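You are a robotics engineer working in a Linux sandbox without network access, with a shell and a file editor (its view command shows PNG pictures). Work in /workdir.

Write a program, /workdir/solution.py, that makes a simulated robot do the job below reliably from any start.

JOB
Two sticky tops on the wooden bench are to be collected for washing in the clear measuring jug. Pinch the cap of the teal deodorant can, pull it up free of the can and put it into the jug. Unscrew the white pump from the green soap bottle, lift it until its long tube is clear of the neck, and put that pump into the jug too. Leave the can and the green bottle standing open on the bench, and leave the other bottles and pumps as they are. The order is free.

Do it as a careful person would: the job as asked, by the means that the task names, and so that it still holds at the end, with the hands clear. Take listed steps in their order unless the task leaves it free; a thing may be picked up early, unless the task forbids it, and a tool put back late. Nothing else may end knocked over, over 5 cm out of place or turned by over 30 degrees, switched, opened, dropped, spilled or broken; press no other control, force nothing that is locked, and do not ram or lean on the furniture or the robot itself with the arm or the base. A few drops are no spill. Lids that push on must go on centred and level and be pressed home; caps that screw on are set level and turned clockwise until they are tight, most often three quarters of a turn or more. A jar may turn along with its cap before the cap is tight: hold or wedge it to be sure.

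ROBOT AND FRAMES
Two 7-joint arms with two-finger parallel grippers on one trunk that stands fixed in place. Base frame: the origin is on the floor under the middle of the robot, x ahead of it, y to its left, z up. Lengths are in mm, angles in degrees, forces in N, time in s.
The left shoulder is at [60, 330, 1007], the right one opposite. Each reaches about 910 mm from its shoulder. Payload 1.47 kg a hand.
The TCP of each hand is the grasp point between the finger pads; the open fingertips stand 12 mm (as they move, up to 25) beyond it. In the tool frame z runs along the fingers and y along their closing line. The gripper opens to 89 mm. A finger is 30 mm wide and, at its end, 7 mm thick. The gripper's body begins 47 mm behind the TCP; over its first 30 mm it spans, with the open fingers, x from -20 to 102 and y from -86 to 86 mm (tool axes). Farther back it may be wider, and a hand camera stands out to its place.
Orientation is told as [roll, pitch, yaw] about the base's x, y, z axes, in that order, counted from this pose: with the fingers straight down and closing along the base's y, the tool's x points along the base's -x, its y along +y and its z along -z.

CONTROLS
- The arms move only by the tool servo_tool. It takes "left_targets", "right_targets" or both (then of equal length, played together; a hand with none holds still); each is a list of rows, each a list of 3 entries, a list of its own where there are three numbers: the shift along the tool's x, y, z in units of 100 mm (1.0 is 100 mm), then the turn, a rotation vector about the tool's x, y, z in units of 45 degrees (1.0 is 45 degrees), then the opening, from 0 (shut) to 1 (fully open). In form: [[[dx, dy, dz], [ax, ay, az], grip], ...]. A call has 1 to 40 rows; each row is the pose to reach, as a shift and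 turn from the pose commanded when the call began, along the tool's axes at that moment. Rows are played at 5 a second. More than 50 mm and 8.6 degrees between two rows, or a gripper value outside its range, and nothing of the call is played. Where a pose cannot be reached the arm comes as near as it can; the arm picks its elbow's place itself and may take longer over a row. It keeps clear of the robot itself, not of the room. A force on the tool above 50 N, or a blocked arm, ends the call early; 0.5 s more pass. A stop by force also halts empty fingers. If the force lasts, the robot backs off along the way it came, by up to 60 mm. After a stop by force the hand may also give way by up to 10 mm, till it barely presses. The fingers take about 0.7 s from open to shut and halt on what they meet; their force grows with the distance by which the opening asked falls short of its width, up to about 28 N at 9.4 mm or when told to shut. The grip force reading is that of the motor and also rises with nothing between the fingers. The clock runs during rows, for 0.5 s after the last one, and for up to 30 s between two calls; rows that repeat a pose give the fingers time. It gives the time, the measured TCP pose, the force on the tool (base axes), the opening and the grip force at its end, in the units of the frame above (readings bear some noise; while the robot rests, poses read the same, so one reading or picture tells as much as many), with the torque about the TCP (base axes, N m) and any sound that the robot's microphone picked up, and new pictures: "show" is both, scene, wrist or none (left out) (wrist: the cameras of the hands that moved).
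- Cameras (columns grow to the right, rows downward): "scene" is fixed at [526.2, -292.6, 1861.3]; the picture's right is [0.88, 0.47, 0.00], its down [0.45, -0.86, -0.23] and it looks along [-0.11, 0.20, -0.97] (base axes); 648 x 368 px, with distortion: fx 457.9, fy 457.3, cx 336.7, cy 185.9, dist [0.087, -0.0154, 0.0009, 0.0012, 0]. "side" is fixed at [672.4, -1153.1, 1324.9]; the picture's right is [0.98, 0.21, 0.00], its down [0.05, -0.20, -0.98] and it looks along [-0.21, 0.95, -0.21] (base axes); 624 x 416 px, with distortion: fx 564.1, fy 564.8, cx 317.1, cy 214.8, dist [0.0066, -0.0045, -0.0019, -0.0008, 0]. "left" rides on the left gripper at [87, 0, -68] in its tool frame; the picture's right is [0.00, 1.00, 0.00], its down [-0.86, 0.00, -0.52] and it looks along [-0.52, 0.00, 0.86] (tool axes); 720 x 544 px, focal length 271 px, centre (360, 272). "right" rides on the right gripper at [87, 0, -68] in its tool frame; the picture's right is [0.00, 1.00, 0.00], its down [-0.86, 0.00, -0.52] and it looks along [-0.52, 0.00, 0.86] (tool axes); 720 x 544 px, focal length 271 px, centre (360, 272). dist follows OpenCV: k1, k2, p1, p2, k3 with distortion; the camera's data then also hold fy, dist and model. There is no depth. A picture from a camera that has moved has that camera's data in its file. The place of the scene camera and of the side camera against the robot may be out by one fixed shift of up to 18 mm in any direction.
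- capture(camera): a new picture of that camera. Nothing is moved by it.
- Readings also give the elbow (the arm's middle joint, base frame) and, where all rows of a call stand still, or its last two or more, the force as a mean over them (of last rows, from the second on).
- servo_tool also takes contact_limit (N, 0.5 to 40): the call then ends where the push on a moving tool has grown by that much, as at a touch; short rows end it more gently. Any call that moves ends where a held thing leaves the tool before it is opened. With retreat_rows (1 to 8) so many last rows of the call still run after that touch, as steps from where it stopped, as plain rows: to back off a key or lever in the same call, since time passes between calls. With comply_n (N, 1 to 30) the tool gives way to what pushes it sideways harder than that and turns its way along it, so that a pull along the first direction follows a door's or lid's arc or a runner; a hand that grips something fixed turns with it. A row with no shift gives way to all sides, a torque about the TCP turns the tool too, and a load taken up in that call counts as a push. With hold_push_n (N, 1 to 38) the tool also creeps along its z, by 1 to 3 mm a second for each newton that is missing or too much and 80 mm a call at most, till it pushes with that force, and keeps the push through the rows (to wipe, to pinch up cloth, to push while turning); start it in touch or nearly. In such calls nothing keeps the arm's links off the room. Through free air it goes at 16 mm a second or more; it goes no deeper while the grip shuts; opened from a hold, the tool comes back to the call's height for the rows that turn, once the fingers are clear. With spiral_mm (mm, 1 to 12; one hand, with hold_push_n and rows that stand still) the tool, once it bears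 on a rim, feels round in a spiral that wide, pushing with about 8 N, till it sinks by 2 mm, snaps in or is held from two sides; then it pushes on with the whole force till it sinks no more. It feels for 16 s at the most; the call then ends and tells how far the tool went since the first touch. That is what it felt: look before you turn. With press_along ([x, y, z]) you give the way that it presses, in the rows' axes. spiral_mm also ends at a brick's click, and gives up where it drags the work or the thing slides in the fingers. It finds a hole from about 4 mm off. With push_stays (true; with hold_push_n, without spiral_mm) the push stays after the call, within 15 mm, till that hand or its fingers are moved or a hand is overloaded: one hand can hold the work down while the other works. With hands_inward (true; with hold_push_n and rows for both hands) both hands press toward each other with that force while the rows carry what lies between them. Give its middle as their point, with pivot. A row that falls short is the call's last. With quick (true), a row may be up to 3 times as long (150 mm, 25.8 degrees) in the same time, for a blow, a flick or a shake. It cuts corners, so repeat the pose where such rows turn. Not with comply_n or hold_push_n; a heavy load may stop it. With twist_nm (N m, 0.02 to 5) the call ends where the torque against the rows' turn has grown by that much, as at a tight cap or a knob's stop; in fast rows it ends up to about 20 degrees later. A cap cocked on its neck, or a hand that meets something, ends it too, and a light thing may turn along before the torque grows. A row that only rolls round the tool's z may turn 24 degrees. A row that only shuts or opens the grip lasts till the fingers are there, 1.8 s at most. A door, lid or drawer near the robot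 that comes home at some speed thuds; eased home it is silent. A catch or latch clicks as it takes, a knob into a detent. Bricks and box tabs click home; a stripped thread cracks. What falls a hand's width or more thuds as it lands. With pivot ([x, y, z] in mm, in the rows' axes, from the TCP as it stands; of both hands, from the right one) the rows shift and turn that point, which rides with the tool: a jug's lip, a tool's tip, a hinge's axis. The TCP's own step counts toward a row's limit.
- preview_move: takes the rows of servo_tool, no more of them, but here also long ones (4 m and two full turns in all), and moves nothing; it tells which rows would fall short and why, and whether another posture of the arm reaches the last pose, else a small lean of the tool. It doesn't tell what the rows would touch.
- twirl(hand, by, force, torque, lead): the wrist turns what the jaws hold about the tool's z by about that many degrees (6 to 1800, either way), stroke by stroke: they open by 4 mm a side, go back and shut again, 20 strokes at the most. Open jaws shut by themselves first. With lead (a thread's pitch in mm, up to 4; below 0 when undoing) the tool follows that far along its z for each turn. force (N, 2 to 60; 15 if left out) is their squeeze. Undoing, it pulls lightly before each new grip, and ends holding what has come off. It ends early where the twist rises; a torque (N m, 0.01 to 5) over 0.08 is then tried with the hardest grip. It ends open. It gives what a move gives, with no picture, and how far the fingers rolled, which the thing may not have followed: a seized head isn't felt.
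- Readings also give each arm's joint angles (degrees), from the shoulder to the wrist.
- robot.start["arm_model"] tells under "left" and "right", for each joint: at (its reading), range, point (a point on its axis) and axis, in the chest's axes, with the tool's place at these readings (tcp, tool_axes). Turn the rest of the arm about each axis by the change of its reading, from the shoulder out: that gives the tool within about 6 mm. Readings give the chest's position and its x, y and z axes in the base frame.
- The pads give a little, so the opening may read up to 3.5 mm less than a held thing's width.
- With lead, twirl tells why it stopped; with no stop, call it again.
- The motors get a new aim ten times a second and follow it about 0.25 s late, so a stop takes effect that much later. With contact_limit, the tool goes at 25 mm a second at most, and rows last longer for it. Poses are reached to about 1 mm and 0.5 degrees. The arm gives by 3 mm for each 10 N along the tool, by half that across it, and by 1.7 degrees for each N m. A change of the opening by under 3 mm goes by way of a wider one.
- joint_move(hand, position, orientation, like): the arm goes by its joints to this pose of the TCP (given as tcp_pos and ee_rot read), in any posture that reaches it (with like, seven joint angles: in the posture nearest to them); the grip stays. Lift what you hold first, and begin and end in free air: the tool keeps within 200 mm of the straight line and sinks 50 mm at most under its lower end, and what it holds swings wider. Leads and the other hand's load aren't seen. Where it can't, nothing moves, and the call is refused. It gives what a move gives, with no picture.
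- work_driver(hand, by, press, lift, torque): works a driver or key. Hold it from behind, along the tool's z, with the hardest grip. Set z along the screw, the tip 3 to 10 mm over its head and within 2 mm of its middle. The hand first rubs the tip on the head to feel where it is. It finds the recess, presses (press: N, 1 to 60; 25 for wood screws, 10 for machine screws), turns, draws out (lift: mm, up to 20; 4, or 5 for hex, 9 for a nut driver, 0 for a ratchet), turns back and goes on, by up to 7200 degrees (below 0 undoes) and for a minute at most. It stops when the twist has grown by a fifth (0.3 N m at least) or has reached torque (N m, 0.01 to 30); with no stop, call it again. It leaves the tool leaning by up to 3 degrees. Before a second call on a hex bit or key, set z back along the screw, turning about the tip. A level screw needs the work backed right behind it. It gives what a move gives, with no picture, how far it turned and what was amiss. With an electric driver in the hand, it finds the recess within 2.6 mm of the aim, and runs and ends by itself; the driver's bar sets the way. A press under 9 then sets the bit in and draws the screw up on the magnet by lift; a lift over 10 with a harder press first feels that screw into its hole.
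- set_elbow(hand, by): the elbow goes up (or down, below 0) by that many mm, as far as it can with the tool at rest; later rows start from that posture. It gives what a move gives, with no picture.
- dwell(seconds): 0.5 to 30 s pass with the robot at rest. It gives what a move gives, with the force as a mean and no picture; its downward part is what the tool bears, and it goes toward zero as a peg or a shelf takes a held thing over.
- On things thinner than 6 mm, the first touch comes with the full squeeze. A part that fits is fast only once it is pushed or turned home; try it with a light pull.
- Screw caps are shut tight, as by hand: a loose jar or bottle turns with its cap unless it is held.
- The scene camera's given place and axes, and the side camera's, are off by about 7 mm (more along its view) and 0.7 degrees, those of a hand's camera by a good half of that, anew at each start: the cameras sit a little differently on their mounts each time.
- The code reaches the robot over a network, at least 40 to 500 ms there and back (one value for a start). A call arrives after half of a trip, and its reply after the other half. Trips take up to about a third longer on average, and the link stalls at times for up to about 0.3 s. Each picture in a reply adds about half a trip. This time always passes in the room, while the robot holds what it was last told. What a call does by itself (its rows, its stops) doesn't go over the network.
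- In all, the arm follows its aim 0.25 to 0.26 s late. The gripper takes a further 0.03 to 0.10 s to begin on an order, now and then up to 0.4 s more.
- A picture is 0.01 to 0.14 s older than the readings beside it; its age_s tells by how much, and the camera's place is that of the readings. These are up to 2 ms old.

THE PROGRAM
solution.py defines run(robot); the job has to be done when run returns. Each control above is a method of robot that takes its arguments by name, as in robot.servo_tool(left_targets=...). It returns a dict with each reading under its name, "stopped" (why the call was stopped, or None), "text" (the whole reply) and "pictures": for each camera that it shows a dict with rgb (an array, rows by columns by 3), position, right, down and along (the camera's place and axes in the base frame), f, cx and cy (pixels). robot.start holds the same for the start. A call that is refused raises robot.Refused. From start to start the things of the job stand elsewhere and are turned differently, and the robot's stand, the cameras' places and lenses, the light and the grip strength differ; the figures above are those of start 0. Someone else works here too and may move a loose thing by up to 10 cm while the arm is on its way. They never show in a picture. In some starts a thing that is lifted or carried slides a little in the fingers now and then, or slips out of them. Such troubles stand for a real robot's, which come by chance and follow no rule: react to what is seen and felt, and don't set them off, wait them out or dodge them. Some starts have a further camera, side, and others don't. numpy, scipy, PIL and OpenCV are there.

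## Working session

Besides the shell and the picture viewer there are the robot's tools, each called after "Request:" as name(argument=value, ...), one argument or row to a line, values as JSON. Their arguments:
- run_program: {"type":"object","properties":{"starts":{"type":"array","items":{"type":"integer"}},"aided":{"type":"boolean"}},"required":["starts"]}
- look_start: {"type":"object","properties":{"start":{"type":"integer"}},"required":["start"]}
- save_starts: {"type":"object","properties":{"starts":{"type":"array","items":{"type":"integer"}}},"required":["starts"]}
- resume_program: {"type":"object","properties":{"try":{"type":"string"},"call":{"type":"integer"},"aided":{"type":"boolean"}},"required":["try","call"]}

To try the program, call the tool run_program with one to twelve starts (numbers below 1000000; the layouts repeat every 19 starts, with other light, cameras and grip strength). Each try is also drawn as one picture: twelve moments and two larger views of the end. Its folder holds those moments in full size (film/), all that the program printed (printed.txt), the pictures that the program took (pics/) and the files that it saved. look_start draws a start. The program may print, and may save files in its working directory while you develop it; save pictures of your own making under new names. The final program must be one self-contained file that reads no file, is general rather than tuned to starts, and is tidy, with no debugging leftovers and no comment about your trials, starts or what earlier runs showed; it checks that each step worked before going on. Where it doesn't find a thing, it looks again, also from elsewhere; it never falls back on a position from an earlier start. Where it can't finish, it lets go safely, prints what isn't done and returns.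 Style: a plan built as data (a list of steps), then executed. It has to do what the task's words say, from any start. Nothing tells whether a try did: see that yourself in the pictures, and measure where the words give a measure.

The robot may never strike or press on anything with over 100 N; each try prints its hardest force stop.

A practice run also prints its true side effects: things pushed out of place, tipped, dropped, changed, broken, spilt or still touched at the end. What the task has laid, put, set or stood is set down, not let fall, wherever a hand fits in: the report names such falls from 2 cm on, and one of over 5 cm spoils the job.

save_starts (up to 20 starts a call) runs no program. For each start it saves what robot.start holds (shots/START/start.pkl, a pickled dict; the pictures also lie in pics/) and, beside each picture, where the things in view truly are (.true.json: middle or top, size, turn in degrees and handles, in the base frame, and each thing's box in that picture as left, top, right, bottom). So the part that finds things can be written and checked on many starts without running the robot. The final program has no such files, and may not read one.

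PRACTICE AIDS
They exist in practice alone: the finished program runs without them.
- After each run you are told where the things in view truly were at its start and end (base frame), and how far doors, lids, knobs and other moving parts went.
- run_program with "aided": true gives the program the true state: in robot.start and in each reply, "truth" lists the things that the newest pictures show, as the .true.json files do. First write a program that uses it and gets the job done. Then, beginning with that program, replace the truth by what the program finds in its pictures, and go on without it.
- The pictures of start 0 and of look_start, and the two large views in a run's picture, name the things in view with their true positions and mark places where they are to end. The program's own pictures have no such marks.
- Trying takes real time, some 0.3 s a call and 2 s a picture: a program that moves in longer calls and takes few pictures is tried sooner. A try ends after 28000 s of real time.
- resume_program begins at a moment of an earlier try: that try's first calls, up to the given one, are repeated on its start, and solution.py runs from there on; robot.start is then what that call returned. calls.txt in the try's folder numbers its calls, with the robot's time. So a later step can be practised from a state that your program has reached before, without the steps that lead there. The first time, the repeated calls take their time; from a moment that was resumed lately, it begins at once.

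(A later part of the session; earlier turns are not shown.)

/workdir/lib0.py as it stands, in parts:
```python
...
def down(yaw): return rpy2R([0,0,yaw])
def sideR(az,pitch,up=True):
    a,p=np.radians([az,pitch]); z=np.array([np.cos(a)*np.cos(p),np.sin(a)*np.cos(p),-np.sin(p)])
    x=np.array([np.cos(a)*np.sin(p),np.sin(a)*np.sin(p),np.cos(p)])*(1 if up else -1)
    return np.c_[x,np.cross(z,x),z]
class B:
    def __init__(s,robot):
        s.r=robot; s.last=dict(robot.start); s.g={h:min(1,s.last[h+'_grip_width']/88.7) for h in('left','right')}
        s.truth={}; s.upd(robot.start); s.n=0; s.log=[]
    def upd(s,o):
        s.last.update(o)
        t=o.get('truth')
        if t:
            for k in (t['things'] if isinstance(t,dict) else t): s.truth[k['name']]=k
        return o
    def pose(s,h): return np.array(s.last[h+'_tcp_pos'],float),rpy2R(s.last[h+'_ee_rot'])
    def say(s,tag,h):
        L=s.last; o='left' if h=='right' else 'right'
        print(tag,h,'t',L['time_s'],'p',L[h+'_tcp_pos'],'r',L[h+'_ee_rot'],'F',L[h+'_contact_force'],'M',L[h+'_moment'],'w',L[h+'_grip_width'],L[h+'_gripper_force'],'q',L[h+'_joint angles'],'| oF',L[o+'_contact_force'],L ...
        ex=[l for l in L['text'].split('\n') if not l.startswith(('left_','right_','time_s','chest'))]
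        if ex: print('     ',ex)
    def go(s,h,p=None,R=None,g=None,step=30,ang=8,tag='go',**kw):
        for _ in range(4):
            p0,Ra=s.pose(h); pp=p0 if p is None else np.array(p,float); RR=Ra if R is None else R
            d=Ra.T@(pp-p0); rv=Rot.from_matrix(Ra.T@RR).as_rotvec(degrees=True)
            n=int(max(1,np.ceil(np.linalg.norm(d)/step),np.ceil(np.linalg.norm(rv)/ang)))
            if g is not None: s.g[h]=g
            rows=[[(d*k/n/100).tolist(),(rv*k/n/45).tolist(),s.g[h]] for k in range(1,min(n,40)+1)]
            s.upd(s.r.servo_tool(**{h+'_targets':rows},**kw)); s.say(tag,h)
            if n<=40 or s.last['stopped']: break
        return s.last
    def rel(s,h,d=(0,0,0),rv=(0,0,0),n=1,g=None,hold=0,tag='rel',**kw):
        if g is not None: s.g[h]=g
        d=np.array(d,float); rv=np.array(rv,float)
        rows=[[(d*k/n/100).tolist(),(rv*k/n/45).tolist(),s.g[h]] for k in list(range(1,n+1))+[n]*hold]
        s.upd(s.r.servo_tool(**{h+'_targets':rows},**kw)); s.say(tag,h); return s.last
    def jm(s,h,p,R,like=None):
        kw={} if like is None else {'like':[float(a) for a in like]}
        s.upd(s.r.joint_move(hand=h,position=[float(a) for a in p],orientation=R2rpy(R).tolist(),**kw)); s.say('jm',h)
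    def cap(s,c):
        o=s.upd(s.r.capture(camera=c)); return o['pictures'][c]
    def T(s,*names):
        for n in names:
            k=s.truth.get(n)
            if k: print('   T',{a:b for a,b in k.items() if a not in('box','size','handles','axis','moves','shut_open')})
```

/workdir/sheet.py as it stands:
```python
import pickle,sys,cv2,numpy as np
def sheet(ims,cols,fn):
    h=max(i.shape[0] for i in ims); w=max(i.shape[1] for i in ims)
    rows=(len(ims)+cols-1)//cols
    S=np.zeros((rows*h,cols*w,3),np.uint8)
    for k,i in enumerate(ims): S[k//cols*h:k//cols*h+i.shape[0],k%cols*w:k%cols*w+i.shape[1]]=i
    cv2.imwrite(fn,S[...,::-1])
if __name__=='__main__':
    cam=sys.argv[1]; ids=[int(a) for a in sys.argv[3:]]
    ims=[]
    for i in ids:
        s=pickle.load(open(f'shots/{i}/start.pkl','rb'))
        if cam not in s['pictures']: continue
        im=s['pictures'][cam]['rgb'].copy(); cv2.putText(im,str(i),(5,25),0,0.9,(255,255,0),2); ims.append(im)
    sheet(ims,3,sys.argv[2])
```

View /workdir/v/a.png

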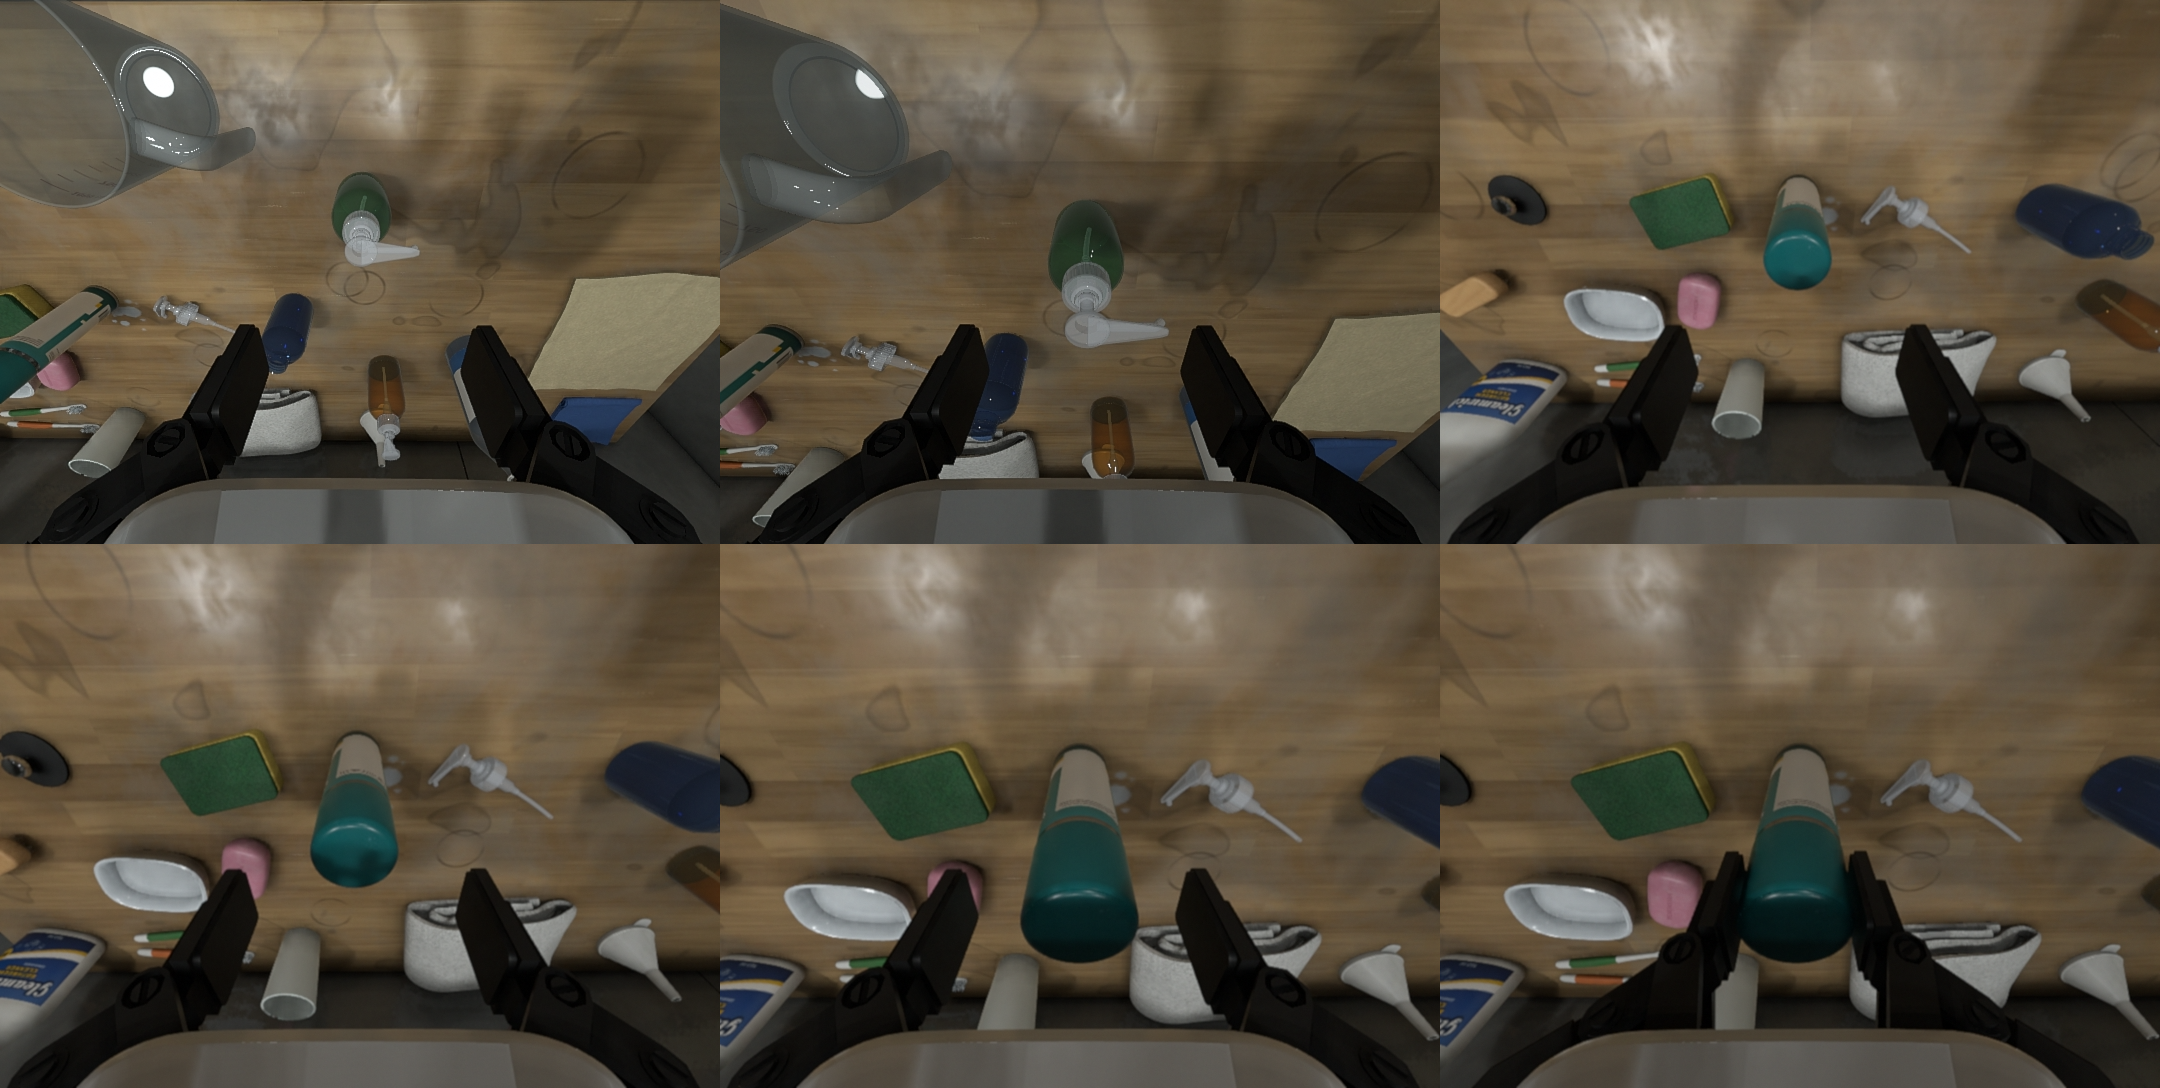

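```bash
cd /workdir; cat > kin.py <<'E'
import numpy as np, pickle
from scipy.spatial.transform import Rotation as Rot
from lib0 import *
def rod(a,t):
    K=np.array([[0,-a[2],a[1]],[a[2],0,-a[0]],[-a[1],a[0],0]]); return np.eye(3)+np.sin(t)*K+(1-np.cos(t))*K@K
class Arm:
    def __init__(s,m,chest):
        s.at=np.radians(m['at']); s.lo,s.hi=np.radians(m['range']).T
        s.P=np.array(m['point'])+chest; s.A=np.array(m['axis']); s.A/=np.linalg.norm(s.A,axis=1)[:,None]
        s.tcp=np.array(m['tcp'])+chest; s.R=np.array(m['tool_axes']).T
    def fk(s,q):
        R=np.eye(3); t=np.zeros(3); P=[];A=[]
        for i in range(7):
            P.append(R@s.P[i]+t); A.append(R@s.A[i])
            r=rod(s.A[i],q[i]-s.at[i]); t=t+R@(s.P[i]-r@s.P[i]); R=R@r
        return R@s.tcp+t,R@s.R,np.array(P),np.array(A)
    def ik(s,p,R,q,it=60):
        q=q.copy()
        for _ in range(it):
            pp,RR,P,A=s.fk(q); e=np.r_[(p-pp)/300,Rot.from_matrix(R@RR.T).as_rotvec()]
            if np.linalg.norm(e)<1e-3: return q
            J=np.r_[np.cross(A,pp-P).T/300,A.T]
            d=J.T@np.linalg.solve(J@J.T+2e-3*np.eye(6),e); d*=min(1,.4/np.abs(d).max())
            q=np.clip(q+d,s.lo+.05,s.hi-.05)
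        return None
s0=pickle.load(open('shots/0/start.pkl','rb'))
arms={h:Arm(s0['arm_model'][h],np.array(s0['chest position'])) for h in('left','right')}
E
python3 - <<'E'
from kin import *
np.set_printoptions(precision=0,suppress=True,linewidth=200)
a=arms['right']
print(a.fk(np.radians([12.8,25.1,-8.3,77.1,3.6,78.0,-175.4]))[0])
rng=np.random.default_rng(0)
for bo in ([550,180,895],[500,230,895]):
  for az in (30,0,-20,-35):
    for pit in (5,):
        R=sideR(az,pit); sols=[]
        for k in range(25):
            q=a.ik(np.array(bo,float),R,rng.uniform(a.lo,a.hi)*.6 if k else a.at)
            if q is not None: sols.append(q)
        print(bo,az,pit,len(sols))
        sols.sort(key=lambda q:np.abs(q-a.at)[:6].sum())
        for q in sols[:3]:
            p,_,P,A=a.fk(q); print('    ',np.degrees(q),'elbow',P[3],'wrist',P[5],'fl',P[6])
E
python3 - <<'E'
import cv2
a=cv2.imread('/workdir/runs/002_start0/pics/004_left.png')[180:370,290:480]
b=cv2.imread('/workdir/runs/002_start0/pics/016_right.png')[180:310,390:610]
import pickle
c=pickle.load(open('/workdir/shots/7/start.pkl','rb'))['pictures']['side']['rgb'][250:370,420:500,::-1]
import numpy as np
cv2.imwrite('/workdir/v/a.png',np.hstack([cv2.resize(x,(int(x.shape[1]*600/x.shape[0]),600),interpolation=cv2.INTER_CUBIC) for x in (a,b,c)]))
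E
```

```text
[ 654. -261. 1008.]
[550, 180, 895] 30 5 15
     [ 56.  56.   0. 101.  29. -65. -11.] elbow [ 211. -104. 1128.] wrist [324.  66. 842.] fl [421. 105. 908.]
     [ 36.  61.  29.  99.  22. -72. -32.] elbow [ 272. -147. 1109.] wrist [312.  89. 852.] fl [421. 105. 908.]
     [  19.   40.   36.  111. -158.   60.  147.] elbow [ 260. -228. 1203.] wrist [363.  24. 980.] fl [421. 105. 908.]
[550, 180, 895] 0 5 15
     [  25.   57.   50.   98. -136.   93.  128.] elbow [ 284. -184. 1138.] wrist [308. 120. 963.] fl [401. 180. 908.]
     [114.  93. -82. 101.  -6.  12. 102.] elbow [ -9. -41. 983.] wrist [306. 106. 933.] fl [401. 180. 908.]
     [114. 100. -84. 101.  15.  13.  87.] elbow [-11. -46. 952.] wrist [304. 104. 912.] fl [401. 180. 908.]
[550, 180, 895] -20 5 10
     [ 59.  58.  10.  72. -96.  89. 129.] elbow [ 192.  -88. 1119.] wrist [303. 207. 964.] fl [410. 231. 908.]
     [  52.   60.   22.   72. -105.   95.  128.] elbow [ 213.  -98. 1114.] wrist [302. 206. 963.] fl [410. 231. 908.]
     [ 84.  62. -32.  73. -65.  68. 126.] elbow [ 115.  -55. 1106.] wrist [302. 205. 961.] fl [410. 231. 908.]
[550, 180, 895] -35 5 14
     [ 77.  82. -35.  35. -48.  89. 111.] elbow [ 157.  -49. 1006.] wrist [310. 261. 943.] fl [428. 265. 908.]
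     [ 80.  84. -49.  37. -34.  86. 108.] elbow [ 148.  -46. 1001.] wrist [309. 260. 940.] fl [428. 265. 908.]
     [  85.  102. -101.   38.   21.   83.   92.] elbow [135. -46. 957.] wrist [305. 259. 919.] fl [428. 265. 908.]
[500, 230, 895] 30 5 16
     [ 61.  59.   6.  94.  38. -66. -20.] elbow [ 190.  -85. 1115.] wrist [268. 127. 846.] fl [371. 155. 908.]
     [ 45.  64.  30.  92.  29. -73. -36.] elbow [ 243. -113. 1095.] wrist [260. 143. 856.] fl [371. 155. 908.]
     [ 42.  65.  34.  91.  27. -75. -39.] elbow [ 252. -118. 1089.] wrist [259. 146. 858.] fl [371. 155. 908.]
[500, 230, 895] 0 5 9
     [  59.   49.   14.   89. -110.   79.  135.] elbow [ 182. -107. 1162.] wrist [259. 177. 970.] fl [351. 230. 908.]
     [  56.   49.   18.   89. -112.   80.  135.] elbow [ 190. -111. 1160.] wrist [259. 176. 970.] fl [351. 230. 908.]
     [  46.   53.   32.   90. -120.   88.  132.] elbow [ 221. -125. 1150.] wrist [259. 173. 967.] fl [351. 230. 908.]
[500, 230, 895] -20 5 8
     [ 68.  65.   8.  60. -91.  92. 124.] elbow [ 161.  -61. 1086.] wrist [251. 254. 959.] fl [360. 281. 908.]
     [ 104.  107. -100.   64.   26.   63.   86.] elbow [ 39. -43. 931.] wrist [243. 243. 911.] fl [360. 281. 908.]
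     [ -75. -101.   89.   64.   14.   61.   91.] elbow [ 35. -38. 953.] wrist [243. 243. 918.] fl [360. 281. 908.]
[500, 230, 895] -35 5 0
```

View /workdir/v/a.png

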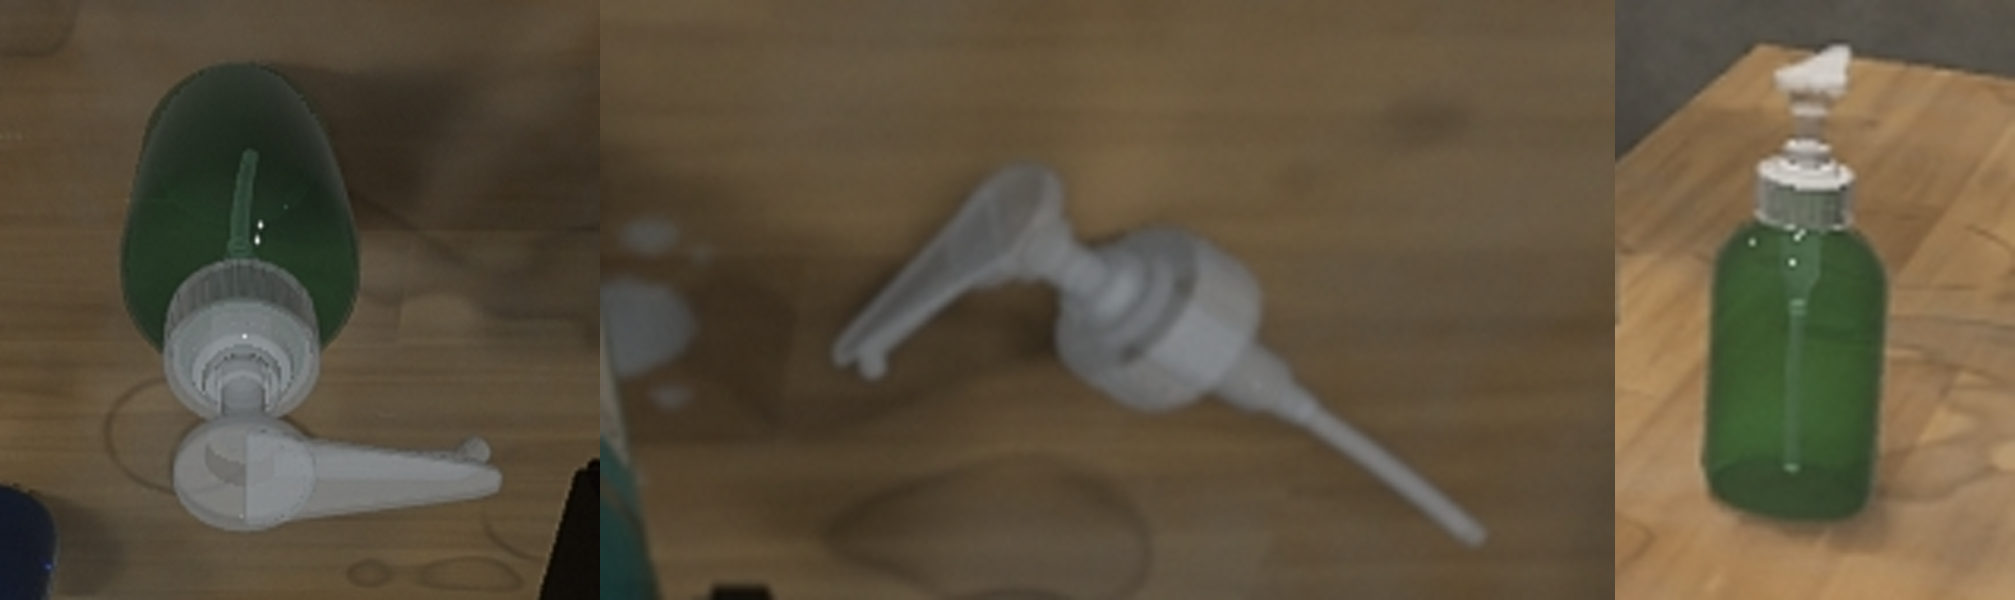

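```bash
cd /workdir; python3 - <<'E'
s=open('lib0.py').read()
s=s.replace("""        s.truth={}; s.upd""","""        s.cmd={h:s.meas(h) for h in('left','right')}
        s.truth={}; s.upd""")
s=s.replace("""    def pose(s,h): return np""","""    def pose(s,h): return s.cmd[h]
    def sync(s,h,p,R):
        m,M=s.meas(h)
        ok=not s.last['stopped'] and np.linalg.norm(m-p)<6
        s.cmd[h]=(p,R) if ok else (m,M)
    def meas(s,h): return np""")
s=s.replace("""rows},**kw)); s.say(tag,h)
            if n""","""rows},**kw)); s.say(tag,h)
            f=min(n,40)/n; s.sync(h,p0+f*(pp-p0),Ra@Rot.from_rotvec(f*rv,degrees=True).as_matrix())
            if n""")
s=s.replace("""rows},**kw)); s.say(tag,h); return s.last""","""rows},**kw)); s.say(tag,h)
        p0,Ra=s.cmd[h]; s.sync(h,p0+Ra@d,Ra@Rot.from_rotvec(rv,degrees=True).as_matrix()); return s.last""")
s=s.replace("s.say('jm',h)","s.say('jm',h); s.sync(h,np.array(p,float),R)")
s=s.replace("('left_','right_','time_s','chest'))","('left','right','time_s','chest'))")
s=s.replace("""        print(tag,h,'t',L['time_s'],'p',L[h+'_tcp_pos'],'r',L[h+'_ee_rot'],'F',L[h+'_contact_force'],'M',L[h+'_moment'],'w',L[h+'_grip_width'],L[h+'_gripper_force'],'q',L[h+'_joint angles'],'| oF',L[o+'_contact_force'],L[o+'_moment'],L[o+'_grip_width'],'STOP '+str(L['stopped']) if L['stopped'] else '')""",
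"""        f=lambda v,n=0:','.join(f'{a:.{n}f}' for a in v)
        print(tag,h[0],'p',f(L[h+'_tcp_pos'],1),'r',f(L[h+'_ee_rot']),'F',f(L[h+'_contact_force'],1),'M',f(L[h+'_moment'],2),'w',L[h+'_grip_width'],L[h+'_gripper_force'],'q',f(L[h+'_joint angles']),'|',f(L[o+'_contact_force']),f(L[o+'_moment'],2),L[o+'_grip_width'],'STOP '+str(L['stopped']) if L['stopped'] else '')""")
s=s.replace("""            for k in (t['things'] if isinstance(t,dict) else t): s.truth[k['name']]=k""","""            s.tl=t
            for k in t[::-1]: s.truth[k['name']]=k""")
s=s.replace("""            k=s.truth.get(n)
            if k: print('   T',{a:b for a,b in k.items() if a not in('box','size','handles','axis','moves','shut_open')})""","""          for k in s.tl:
            if k['name']==n and k['centre'][0]<640 or k['name']==n and 'soap' not in n and 'pump' not in n: print('   T',*[b for a,b in k.items() if a not in('box','size','handles','axis','moves','shut_open')])""")
open('lib0.py','w').write(s)
E
cat > exp.py <<'E'
def run(robot):
    b=B(robot)
    bo=np.array(b.truth['soap bottle']['centre'])
    b.go('left',[bo[0]+30,bo[1]+60,1200],down(90))
    R=sideR(-10,5); z=R[:,2]; g=np.array([bo[0],bo[1],895])-12*z
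    b.jm('right',g-70*z+[0,0,170],R,like=[59,49,14,89,-110,79,135])
    b.go('right',g-70*z,R); b.cap('right'); b.cap('side')
    b.go('right',g,R,contact_limit=6); b.cap('right')
    b.rel('right',g=0,hold=2); b.cap('right')
    b.go('left',[bo[0],bo[1],1050],down(90)); b.cap('left')
    b.go('left',[bo[0],bo[1],975],g=0.7,contact_limit=6); b.cap('left'); b.cap('side')
    b.rel('left',g=0,hold=2); b.cap('left')
    N=('soap pump','pump sleeve','soap pump head','soap bottle')
    b.T(*N)
    for a in (10,10,20,50,60,60):
        b.rel('left',rv=[0,0,-a],n=int(np.ceil(a/10)),hold=1); b.cap('left'); b.T(*N)
    b.cap('side')
E
cat lib0.py exp.py > solution.py
```

```text
(no output)
```

Request:
run_program(
  starts=[0],
  aided=true,
)

```text
start 0: the program ran to its end; ended at 38 s after 29 calls; force stops 0; side effects: green bottle is still touched; green bottle/cap is still touched; picture: runs/003_start0/film.png
truly, at the start (base frame, mm): deodorant can middle [655.0, -259.0, 927.0], turned 15.0 degrees; lid middle [655.0, -259.0, 994.0], turned 15.0 degrees; measuring jug middle [412.0, -52.0, 922.0], turned 72.0 degrees; soap bottle middle [500.0, 130.0, 906.0], turned 90.0 degrees; soap pump middle [500.0, 130.0, 915.0], turned 90.0 degrees; soap pump head middle [500.0, 137.0, 990.0], slid to -0.0 (shut 0.0, open 12.0)
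truly, at the end (base frame, mm): deodorant can middle [655.0, -259.0, 927.0], turned 15.0 degrees; lid middle [655.0, -259.0, 994.0], turned 15.0 degrees; measuring jug middle [412.0, -52.0, 922.0], turned 72.0 degrees; soap bottle middle [502.0, 130.0, 906.0], turned 85.0 degrees; soap pump middle [502.0, 130.0, 917.0], turned -64.0 degrees; pump sleeve middle [502.0, 130.0, 973.0], turned to 0.0 degrees (shut 0.0, open 360.0); soap pump head middle [506.0, 123.0, 993.0], slid to -0.0 (shut 0.0, open 12.0); soap bottle middle [670.0, 30.0, 906.0], turned -90.0 degrees; soap pump head middle [793.0, 169.0, 990.0], slid to -0.0 (shut 0.0, open 12.0); soap pump middle [800.0, 170.0, 915.0], turned -170.0 degrees; soap bottle middle [800.0, 170.0, 906.0], turned -170.0 degrees; soap refill bottle middle [760.0, 310.0, 951.0], turned -100.0 degrees; bottle cap middle [760.0, 310.0, 1048.0], turned -100.0 degrees; soap pump middle [692.0, -91.0, 866.0], turned -30.0 degrees; soap pump head middle [660.0, -160.0, 864.0], slid to -0.0 (shut 0.0, open 12.0)
truly, parts that move: soap pump head slides from 0 (shut) to 12 (open) mm: -0 at the start, -0 to -0 on the way, -0 at the end; cleaning cupboard drawer slides from 0 (shut) to 575 (open) mm: 0 at the start, 0 to 0 on the way, 0 at the end; pump sleeve turns from 0 (shut) to 360 (open) degrees: -0 at the start, -0 to -0 on the way, 0 at the end
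2,-2,113,0,65,-66 | 0,-2,5 0.04,0.18,0.15 52.5 
   T soap pump [502.0, 130.0, 916.0] 86.0 1 [857.0, 974.0]
   T pump sleeve [501.0, 130.0, 971.0] [501.0, 130.0, 971.0] 0.0
   T soap pump head [501.0, 137.0, 991.0] -0.0
   T soap bottle [502.0, 130.0, 906.0] 85.0 1 [850.0, 962.0]
rel l p 500.9,128.9,975.5 r -0,0,100 F 1.9,2.0,2.8 M 0.00,-0.03,-0.24 w 31.3 28.0 q 27,2,-2,113,0,64,-56 | -0,-2,5 0.14,0.25,0.29 52.5 
   T soap pump [502.0, 130.0, 916.0] 95.0 1 [857.0, 974.0]
   T pump sleeve [500.0, 130.0, 971.0] [500.0, 130.0, 971.0] 0.0
   T soap pump head [499.0, 137.0, 991.0] -0.0
   T soap bottle [502.0, 130.0, 906.0] 86.0 1 [850.0, 963.0]
rel l p 501.1,129.4,975.4 r 0,0,110 F 4.7,0.8,1.8 M -0.07,-0.34,-0.15 w 31.3 27.4 q 27,2,-3,113,0,65,-46 | -1,-1,5 0.09,0.34,0.23 52.5 
   T soap pump [501.0, 131.0, 916.0] 105.0 1 [858.0, 974.0]
   T pump sleeve [500.0, 131.0, 971.0] [500.0, 131.0, 971.0] 0.0
   T soap pump head [498.0, 138.0, 991.0] -0.0
   T soap bottle [501.0, 131.0, 906.0] 86.0 1 [850.0, 962.0]
rel l p 501.4,129.5,975.5 r 0,0,130 F 3.9,-0.3,3.3 M -0.05,-0.04,-0.04 w 31.3 28.1 q 27,2,-3,113,0,64,-26 | -2,-2,4 0.06,0.26,0.25 52.5 
   T soap pump [501.0, 131.0, 916.0] 125.0 1 [858.0, 974.0]
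   T pump sleeve [500.0, 130.0, 971.0] [500.0, 130.0, 971.0] 0.0
   T soap pump head [496.0, 136.0, 991.0] -0.0
   T soap bottle [501.0, 131.0, 906.0] 85.0 1 [850.0, 962.0]
rel l p 501.9,130.1,976.2 r 0,0,-180 F 3.4,-0.1,4.7 M -0.01,-0.06,-0.03 w 31.3 27.5 q 27,2,-3,113,1,65,24 | -2,-1,4 0.00,0.39,0.20 52.5 
   T soap pump [501.0, 130.0, 916.0] 176.0 1 [858.0, 974.0]
   T pump sleeve [500.0, 130.0, 972.0] [500.0, 130.0, 972.0] 0.0
   T soap pump head [493.0, 130.0, 992.0] -0.0
   T soap bottle [501.0, 130.0, 906.0] 85.0 1 [850.0, 962.0]
rel l p 502.0,130.8,976.8 r 0,-0,-120 F 1.7,2.2,3.6 M -0.07,-0.21,0.00 w 31.3 27.3 q 28,2,-4,113,0,64,84 | -2,-2,5 0.03,0.09,-0.14 52.5 
   T soap pump [501.0, 130.0, 917.0] -124.0 1 [859.0, 975.0]
   T pump sleeve [502.0, 129.0, 972.0] [502.0, 129.0, 972.0] 0.0
   T soap pump head [498.0, 123.0, 992.0] -0.0
   T soap bottle [502.0, 130.0, 906.0] 85.0 1 [850.0, 962.0]
rel l p 501.5,130.8,977.3 r 1,-0,-60 F 1.5,0.8,5.5 M 0.23,-0.22,-0.04 w 31.3 27.4 q 28,2,-4,113,-0,65,144 | -1,-2,5 -0.11,0.21,-0.26 52.5 
   T soap pump [502.0, 130.0, 917.0] -64.0 1 [859.0, 975.0]
   T pump sleeve [502.0, 130.0, 973.0] [502.0, 130.0, 973.0] 0.0
   T soap pump head [506.0, 123.0, 993.0] -0.0
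   T soap bottle [502.0, 130.0, 906.0] 85.0 1 [850.0, 962.0]
```

```bash
cd /workdir; head -16 runs/003_start0/printed.txt | cut -c1-200; cat > pv.py <<'E'
import cv2,glob,sys
from sheet import sheet
d=sys.argv[1]; sc=float(sys.argv[2]); cols=int(sys.argv[3]); f=[]
for a in sys.argv[4:]: f+=sorted(glob.glob(f'runs/{d}*/pics/{a}*.png') if not a.startswith('film') else glob.glob(f'runs/{d}*/{a}*'))
ims=[]
for a in f:
    im=cv2.resize(cv2.imread(a)[...,::-1],None,fx=sc,fy=sc,interpolation=cv2.INTER_AREA); cv2.putText(im,a.split('/')[-1][:-4],(3,14),0,.5,(255,255,0),1); ims.append(im)
sheet(ims,cols,'v/a.png'); print(len(f))
E
ls runs/003_start0/pics | grep png | tr '\n' ' '; python3 pv.py 003 0.8 3 004 007 009 014 015 030
```

```text
go l p 529.9,190.8,1199.8 r 0,0,90 F 0.5,-0.1,0.1 M 0.00,0.01,0.00 w 88.7 0.1 q 23,10,-8,66,2,104,-74 | 0,-1,-0 -0.01,0.03,0.00 88.9 
jm r p 419.5,144.5,1071.9 r 4,85,174 F 0.6,0.2,-1.1 M -0.02,0.00,0.00 w 88.9 0.0 q 55,20,25,106,-93,91,124 | 0,0,-2 0.00,0.04,-0.01 88.7 
go r p 420.1,145.8,900.8 r -1,85,169 F 0.3,0.3,-0.2 M 0.00,-0.01,-0.02 w 88.9 0.0 q 57,40,24,106,-99,95,142 | -0,0,-0 -0.01,-0.01,-0.03 88.7 
go r p 471.3,134.9,897.2 r 0,85,170 F 0.4,-0.2,0.5 M 0.06,0.09,0.01 w 88.9 0.0 q 53,40,21,105,-103,90,141 | 0,-1,0 -0.02,-0.02,0.01 88.7 STOP stopped in row 3 (right hand): the force on the tool chang
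      ["stopped in row 3 (right hand): the force on the tool changed by as much as was asked; the commanded pose now lies on the row's line, as far along as the tool got"]
rel r p 471.5,134.8,897.2 r 0,85,170 F -0.3,-3.6,5.4 M -0.01,0.44,0.23 w 52.8 27.7 q 53,40,21,105,-103,90,141 | -0,-0,-0 0.00,0.04,-0.01 88.7 
go l p 501.3,129.8,1049.6 r 0,0,90 F -0.7,0.7,0.4 M 0.05,0.00,0.03 w 88.7 0.1 q 27,1,-3,102,0,77,-66 | 2,-3,8 0.09,0.55,0.25 52.8 
go l p 500.6,128.4,974.5 r 0,0,90 F 0.2,-0.2,0.2 M 0.02,-0.01,-0.02 w 62.1 0.0 q 27,3,-2,113,0,65,-66 | 3,-2,5 0.06,0.33,0.07 52.8 
rel l p 501.0,128.8,975.4 r -0,0,90 F 2.1,1.0,2.2 M 0.01,-0.04,-0.03 w 31.3 28.1 q 27,2,-2,113,0,65,-66 | 0,-2,5 0.04,0.18,0.15 52.5 
   T soap pump [502.0, 130.0, 916.0] 86.0 1 [857.0, 974.0]
   T pump sleeve [501.0, 130.0, 971.0] [501.0, 130.0, 971.0] 0.0
   T soap pump head [501.0, 137.0, 991.0] -0.0
   T soap bottle [502.0, 130.0, 906.0] 85.0 1 [850.0, 962.0]
rel l p 500.9,128.9,975.5 r -0,0,100 F 1.9,2.0,2.8 M 0.00,-0.03,-0.24 w 31.3 28.0 q 27,2,-2,113,0,64,-56 | -0,-2,5 0.14,0.25,0.29 52.5 
   T soap pump [502.0, 130.0, 916.0] 95.0 1 [857.0, 974.0]
   T pump sleeve [500.0, 130.0, 971.0] [500.0, 130.0, 971.0] 0.0
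000_left.png 000_right.png 000_scene.png 000_side.png 005_right.png 006_side.png 009_right.png 011_right.png 013_left.png 016_left.png 017_side.png 019_left.png 021_left.png 023_left.png 026_left.png 028_left.png 030_left.png 033_left.png 034_side.png 2
```

View /workdir/runs/003_start0/film.png

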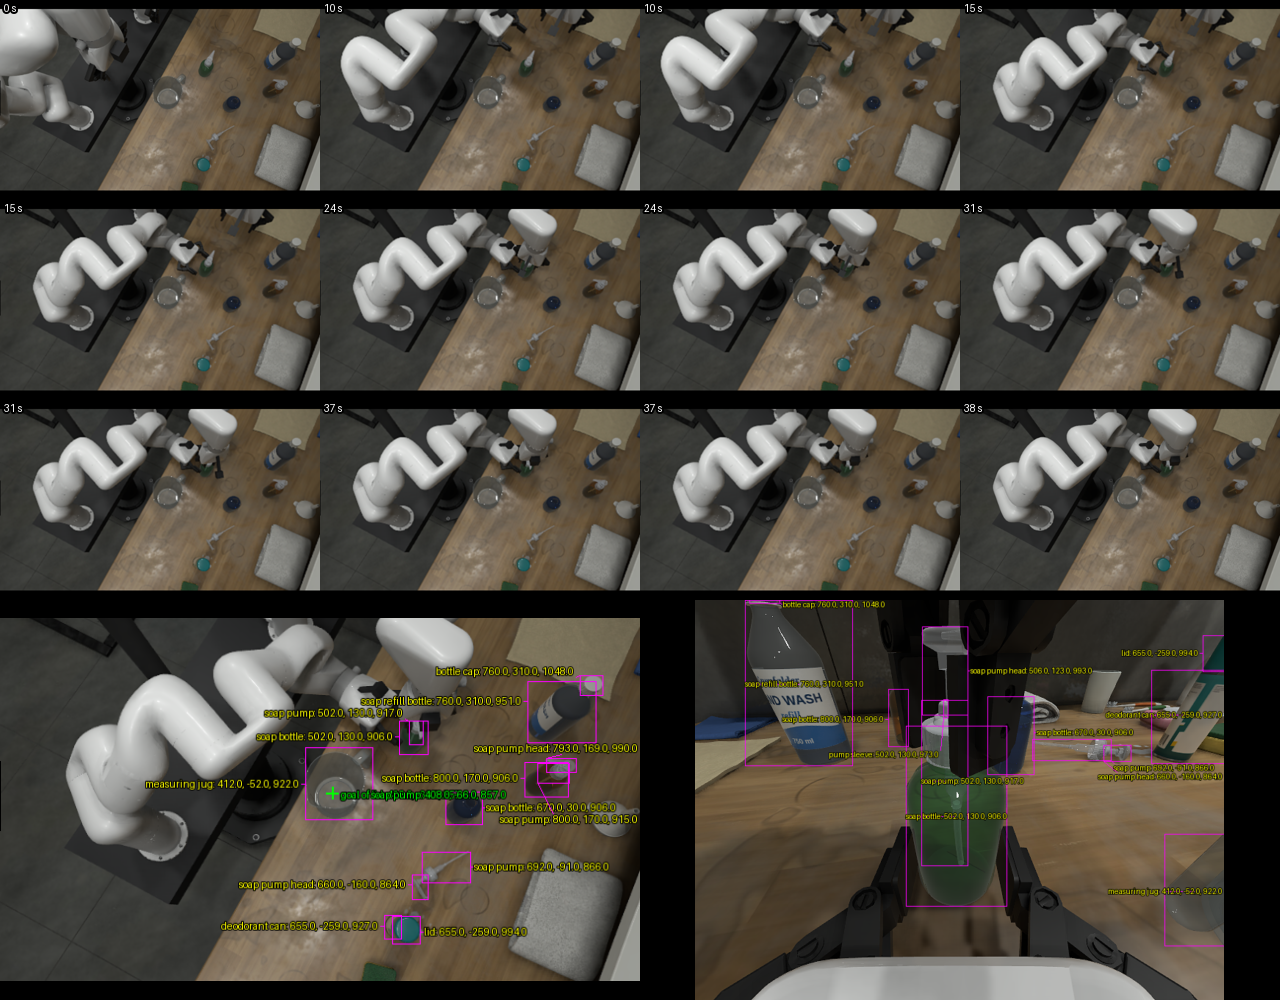

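```bash
cd /workdir; python3 - <<'E'
import cv2,numpy as np
from sheet import sheet
d='runs/003_start0/pics/'
up=lambda a,k:cv2.resize(a,None,fx=k,fy=k,interpolation=cv2.INTER_CUBIC)
g=lambda a:(255*(a/255.)**.6).astype(np.uint8)
ims=[g(up(cv2.imread(d+n+'.png')[160:320,210:420,::-1],3.4)) for n in('006_side','017_side','034_side')]+[g(cv2.imread(d+n+'.png')[...,::-1]) for n in('005_right','009_right','019_left')]
sheet(ims,3,'v/a.png')
E
```

```text
(no output)
```

View /workdir/v/a.png

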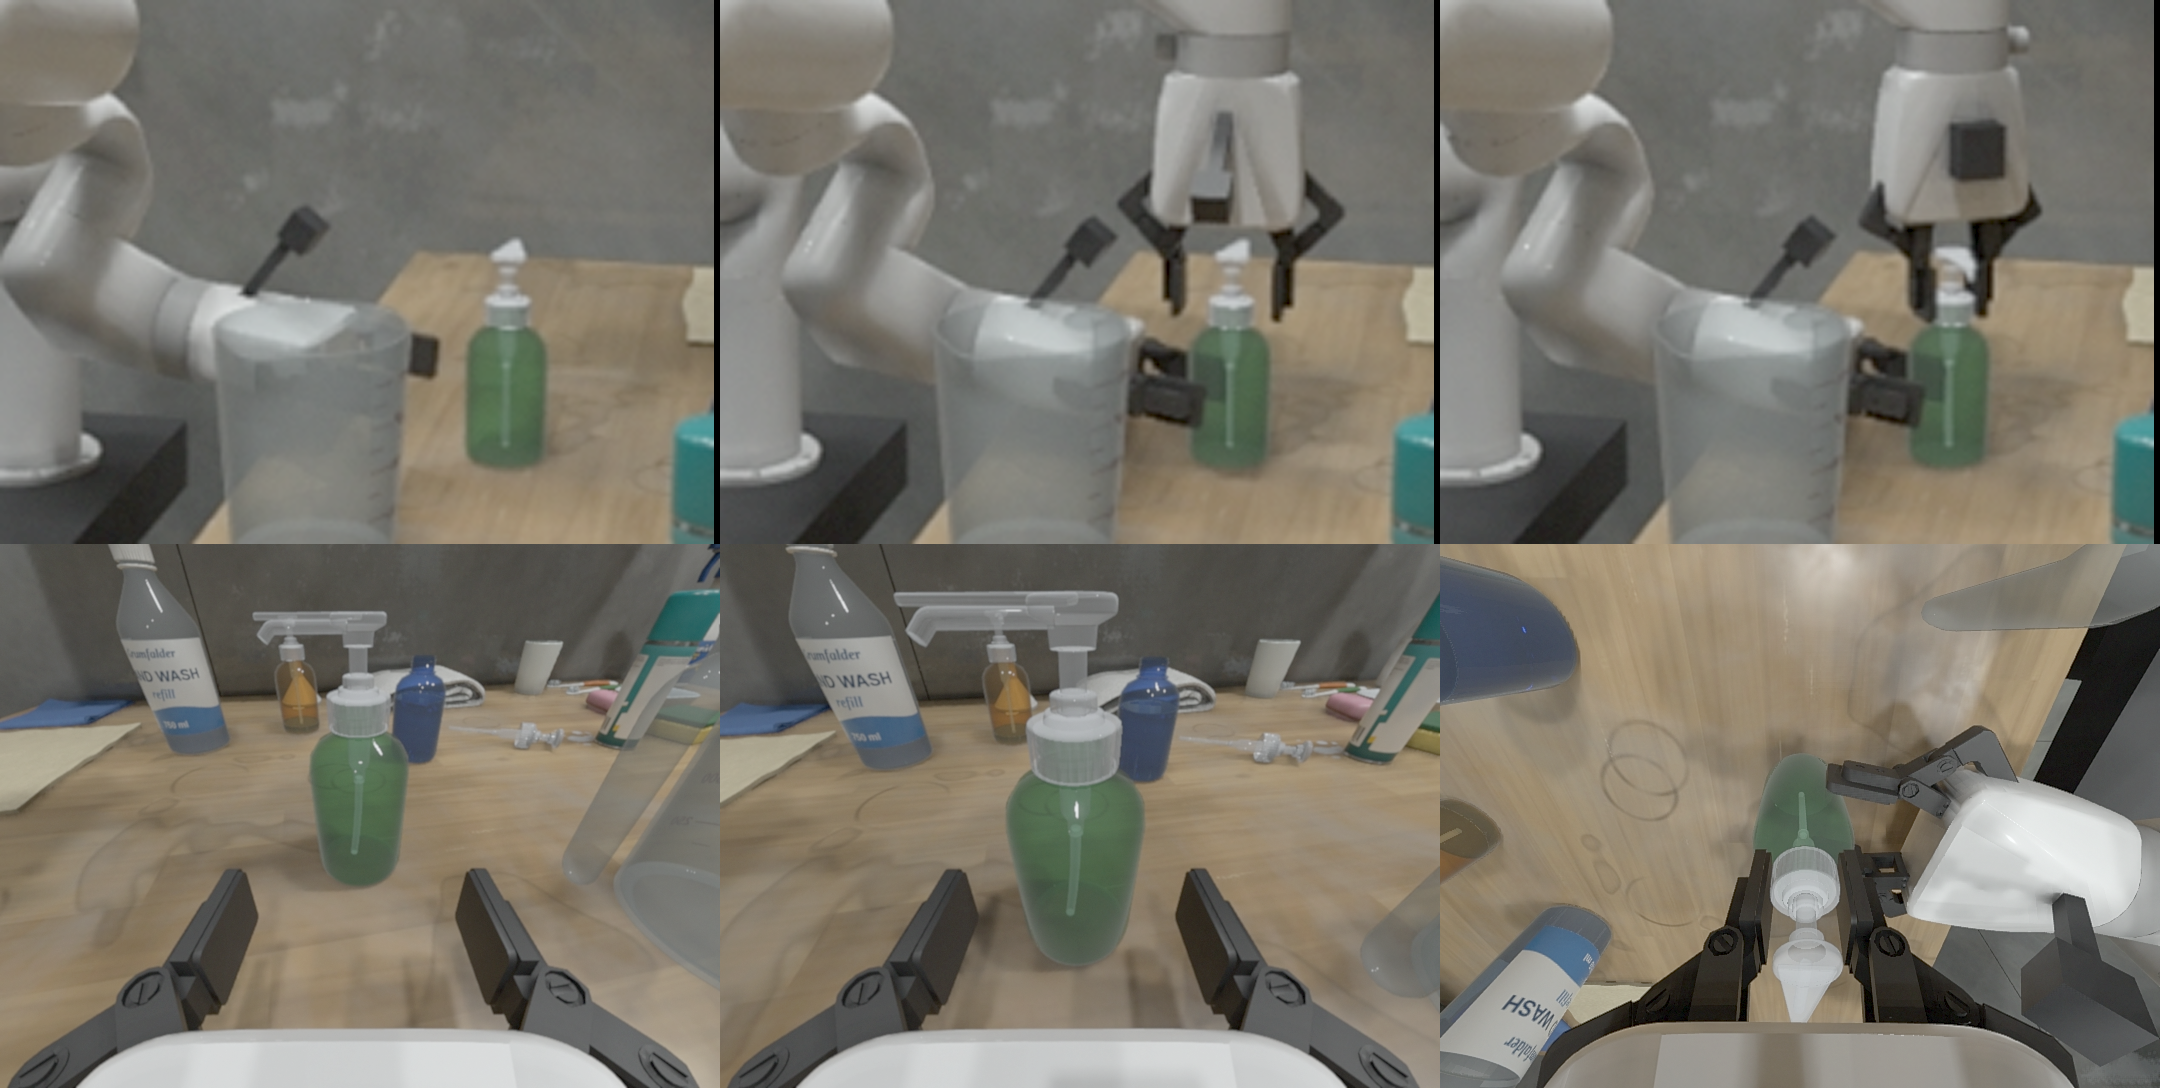

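```bash
cd /workdir; cat > exp.py <<'E'
def run(robot):
    b=B(robot)
    bo=np.array(b.truth['soap bottle']['centre']); J=b.truth['measuring jug']; a=np.radians(J['yaw']); jug=np.array(J['centre'][:2])-15*np.array([np.cos(a),np.sin(a)])
    b.go('left',[bo[0]+30,bo[1]+60,1200],down(90))
    R=sideR(-10,10); z=R[:,2]; g=np.array([bo[0],bo[1],903])-13*z
    b.jm('right',g-70*z+[0,0,170],R,like=[59,49,14,89,-110,79,135])
    b.go('right',g-70*z,R)
    b.go('right',g,R,contact_limit=6)
    b.rel('right',g=0,hold=2)
    N=('soap pump','soap bottle')
    zz=975; free=False
    b.go('left',[bo[0],bo[1],1040],down(90),g=.62)
    for k in range(6):
        b.go('left',[bo[0],bo[1],zz],contact_limit=6)
        b.rel('left',g=0,hold=1)
        for j in range(2):
            b.rel('left',d=[0,0,-0.8],rv=[0,0,-90],n=6); zz+=.8
            b.rel('left',d=[0,0,-4],hold=2,tag='pull'); b.cap('right'); b.T(*N)
            if b.last['left_contact_force'][2]>-2.5: free=True; break
            b.rel('left',d=[0,0,4])
        if free: break
        b.rel('left',g=.62); b.rel('left',d=[0,0,-55],n=2); b.rel('left',rv=[0,0,180],n=8)
    for i in range(3):
        b.rel('left',d=[0,0,-40],n=4,contact_limit=6); b.cap('right'); b.T(*N)
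    b.rel('left',d=[0,0,-40],n=2)
    b.rel('right',g=1); b.rel('right',d=[0,0,-70],n=3)
    b.go('right',b.pose('right')[0]+[0,0,170]); b.jm('right',[350,-300,1200],down(30),like=robot.start['right_joint angles'])
    b.go('left',[jug[0],jug[1],1135],down(90)); b.cap('left'); b.cap('side')
    b.go('left',[jug[0],jug[1],1010]); b.cap('left')
    b.go('left',[jug[0],jug[1],950],contact_limit=3); b.cap('left'); b.cap('side'); b.T(*N)
    b.rel('left',g=.5,hold=3); b.cap('left'); b.T(*N,'measuring jug')
    b.rel('left',d=[0,0,-120],n=6); b.cap('left'); b.T(*N,'measuring jug')
E
cat lib0.py exp.py > solution.py
```

```text
(no output)
```

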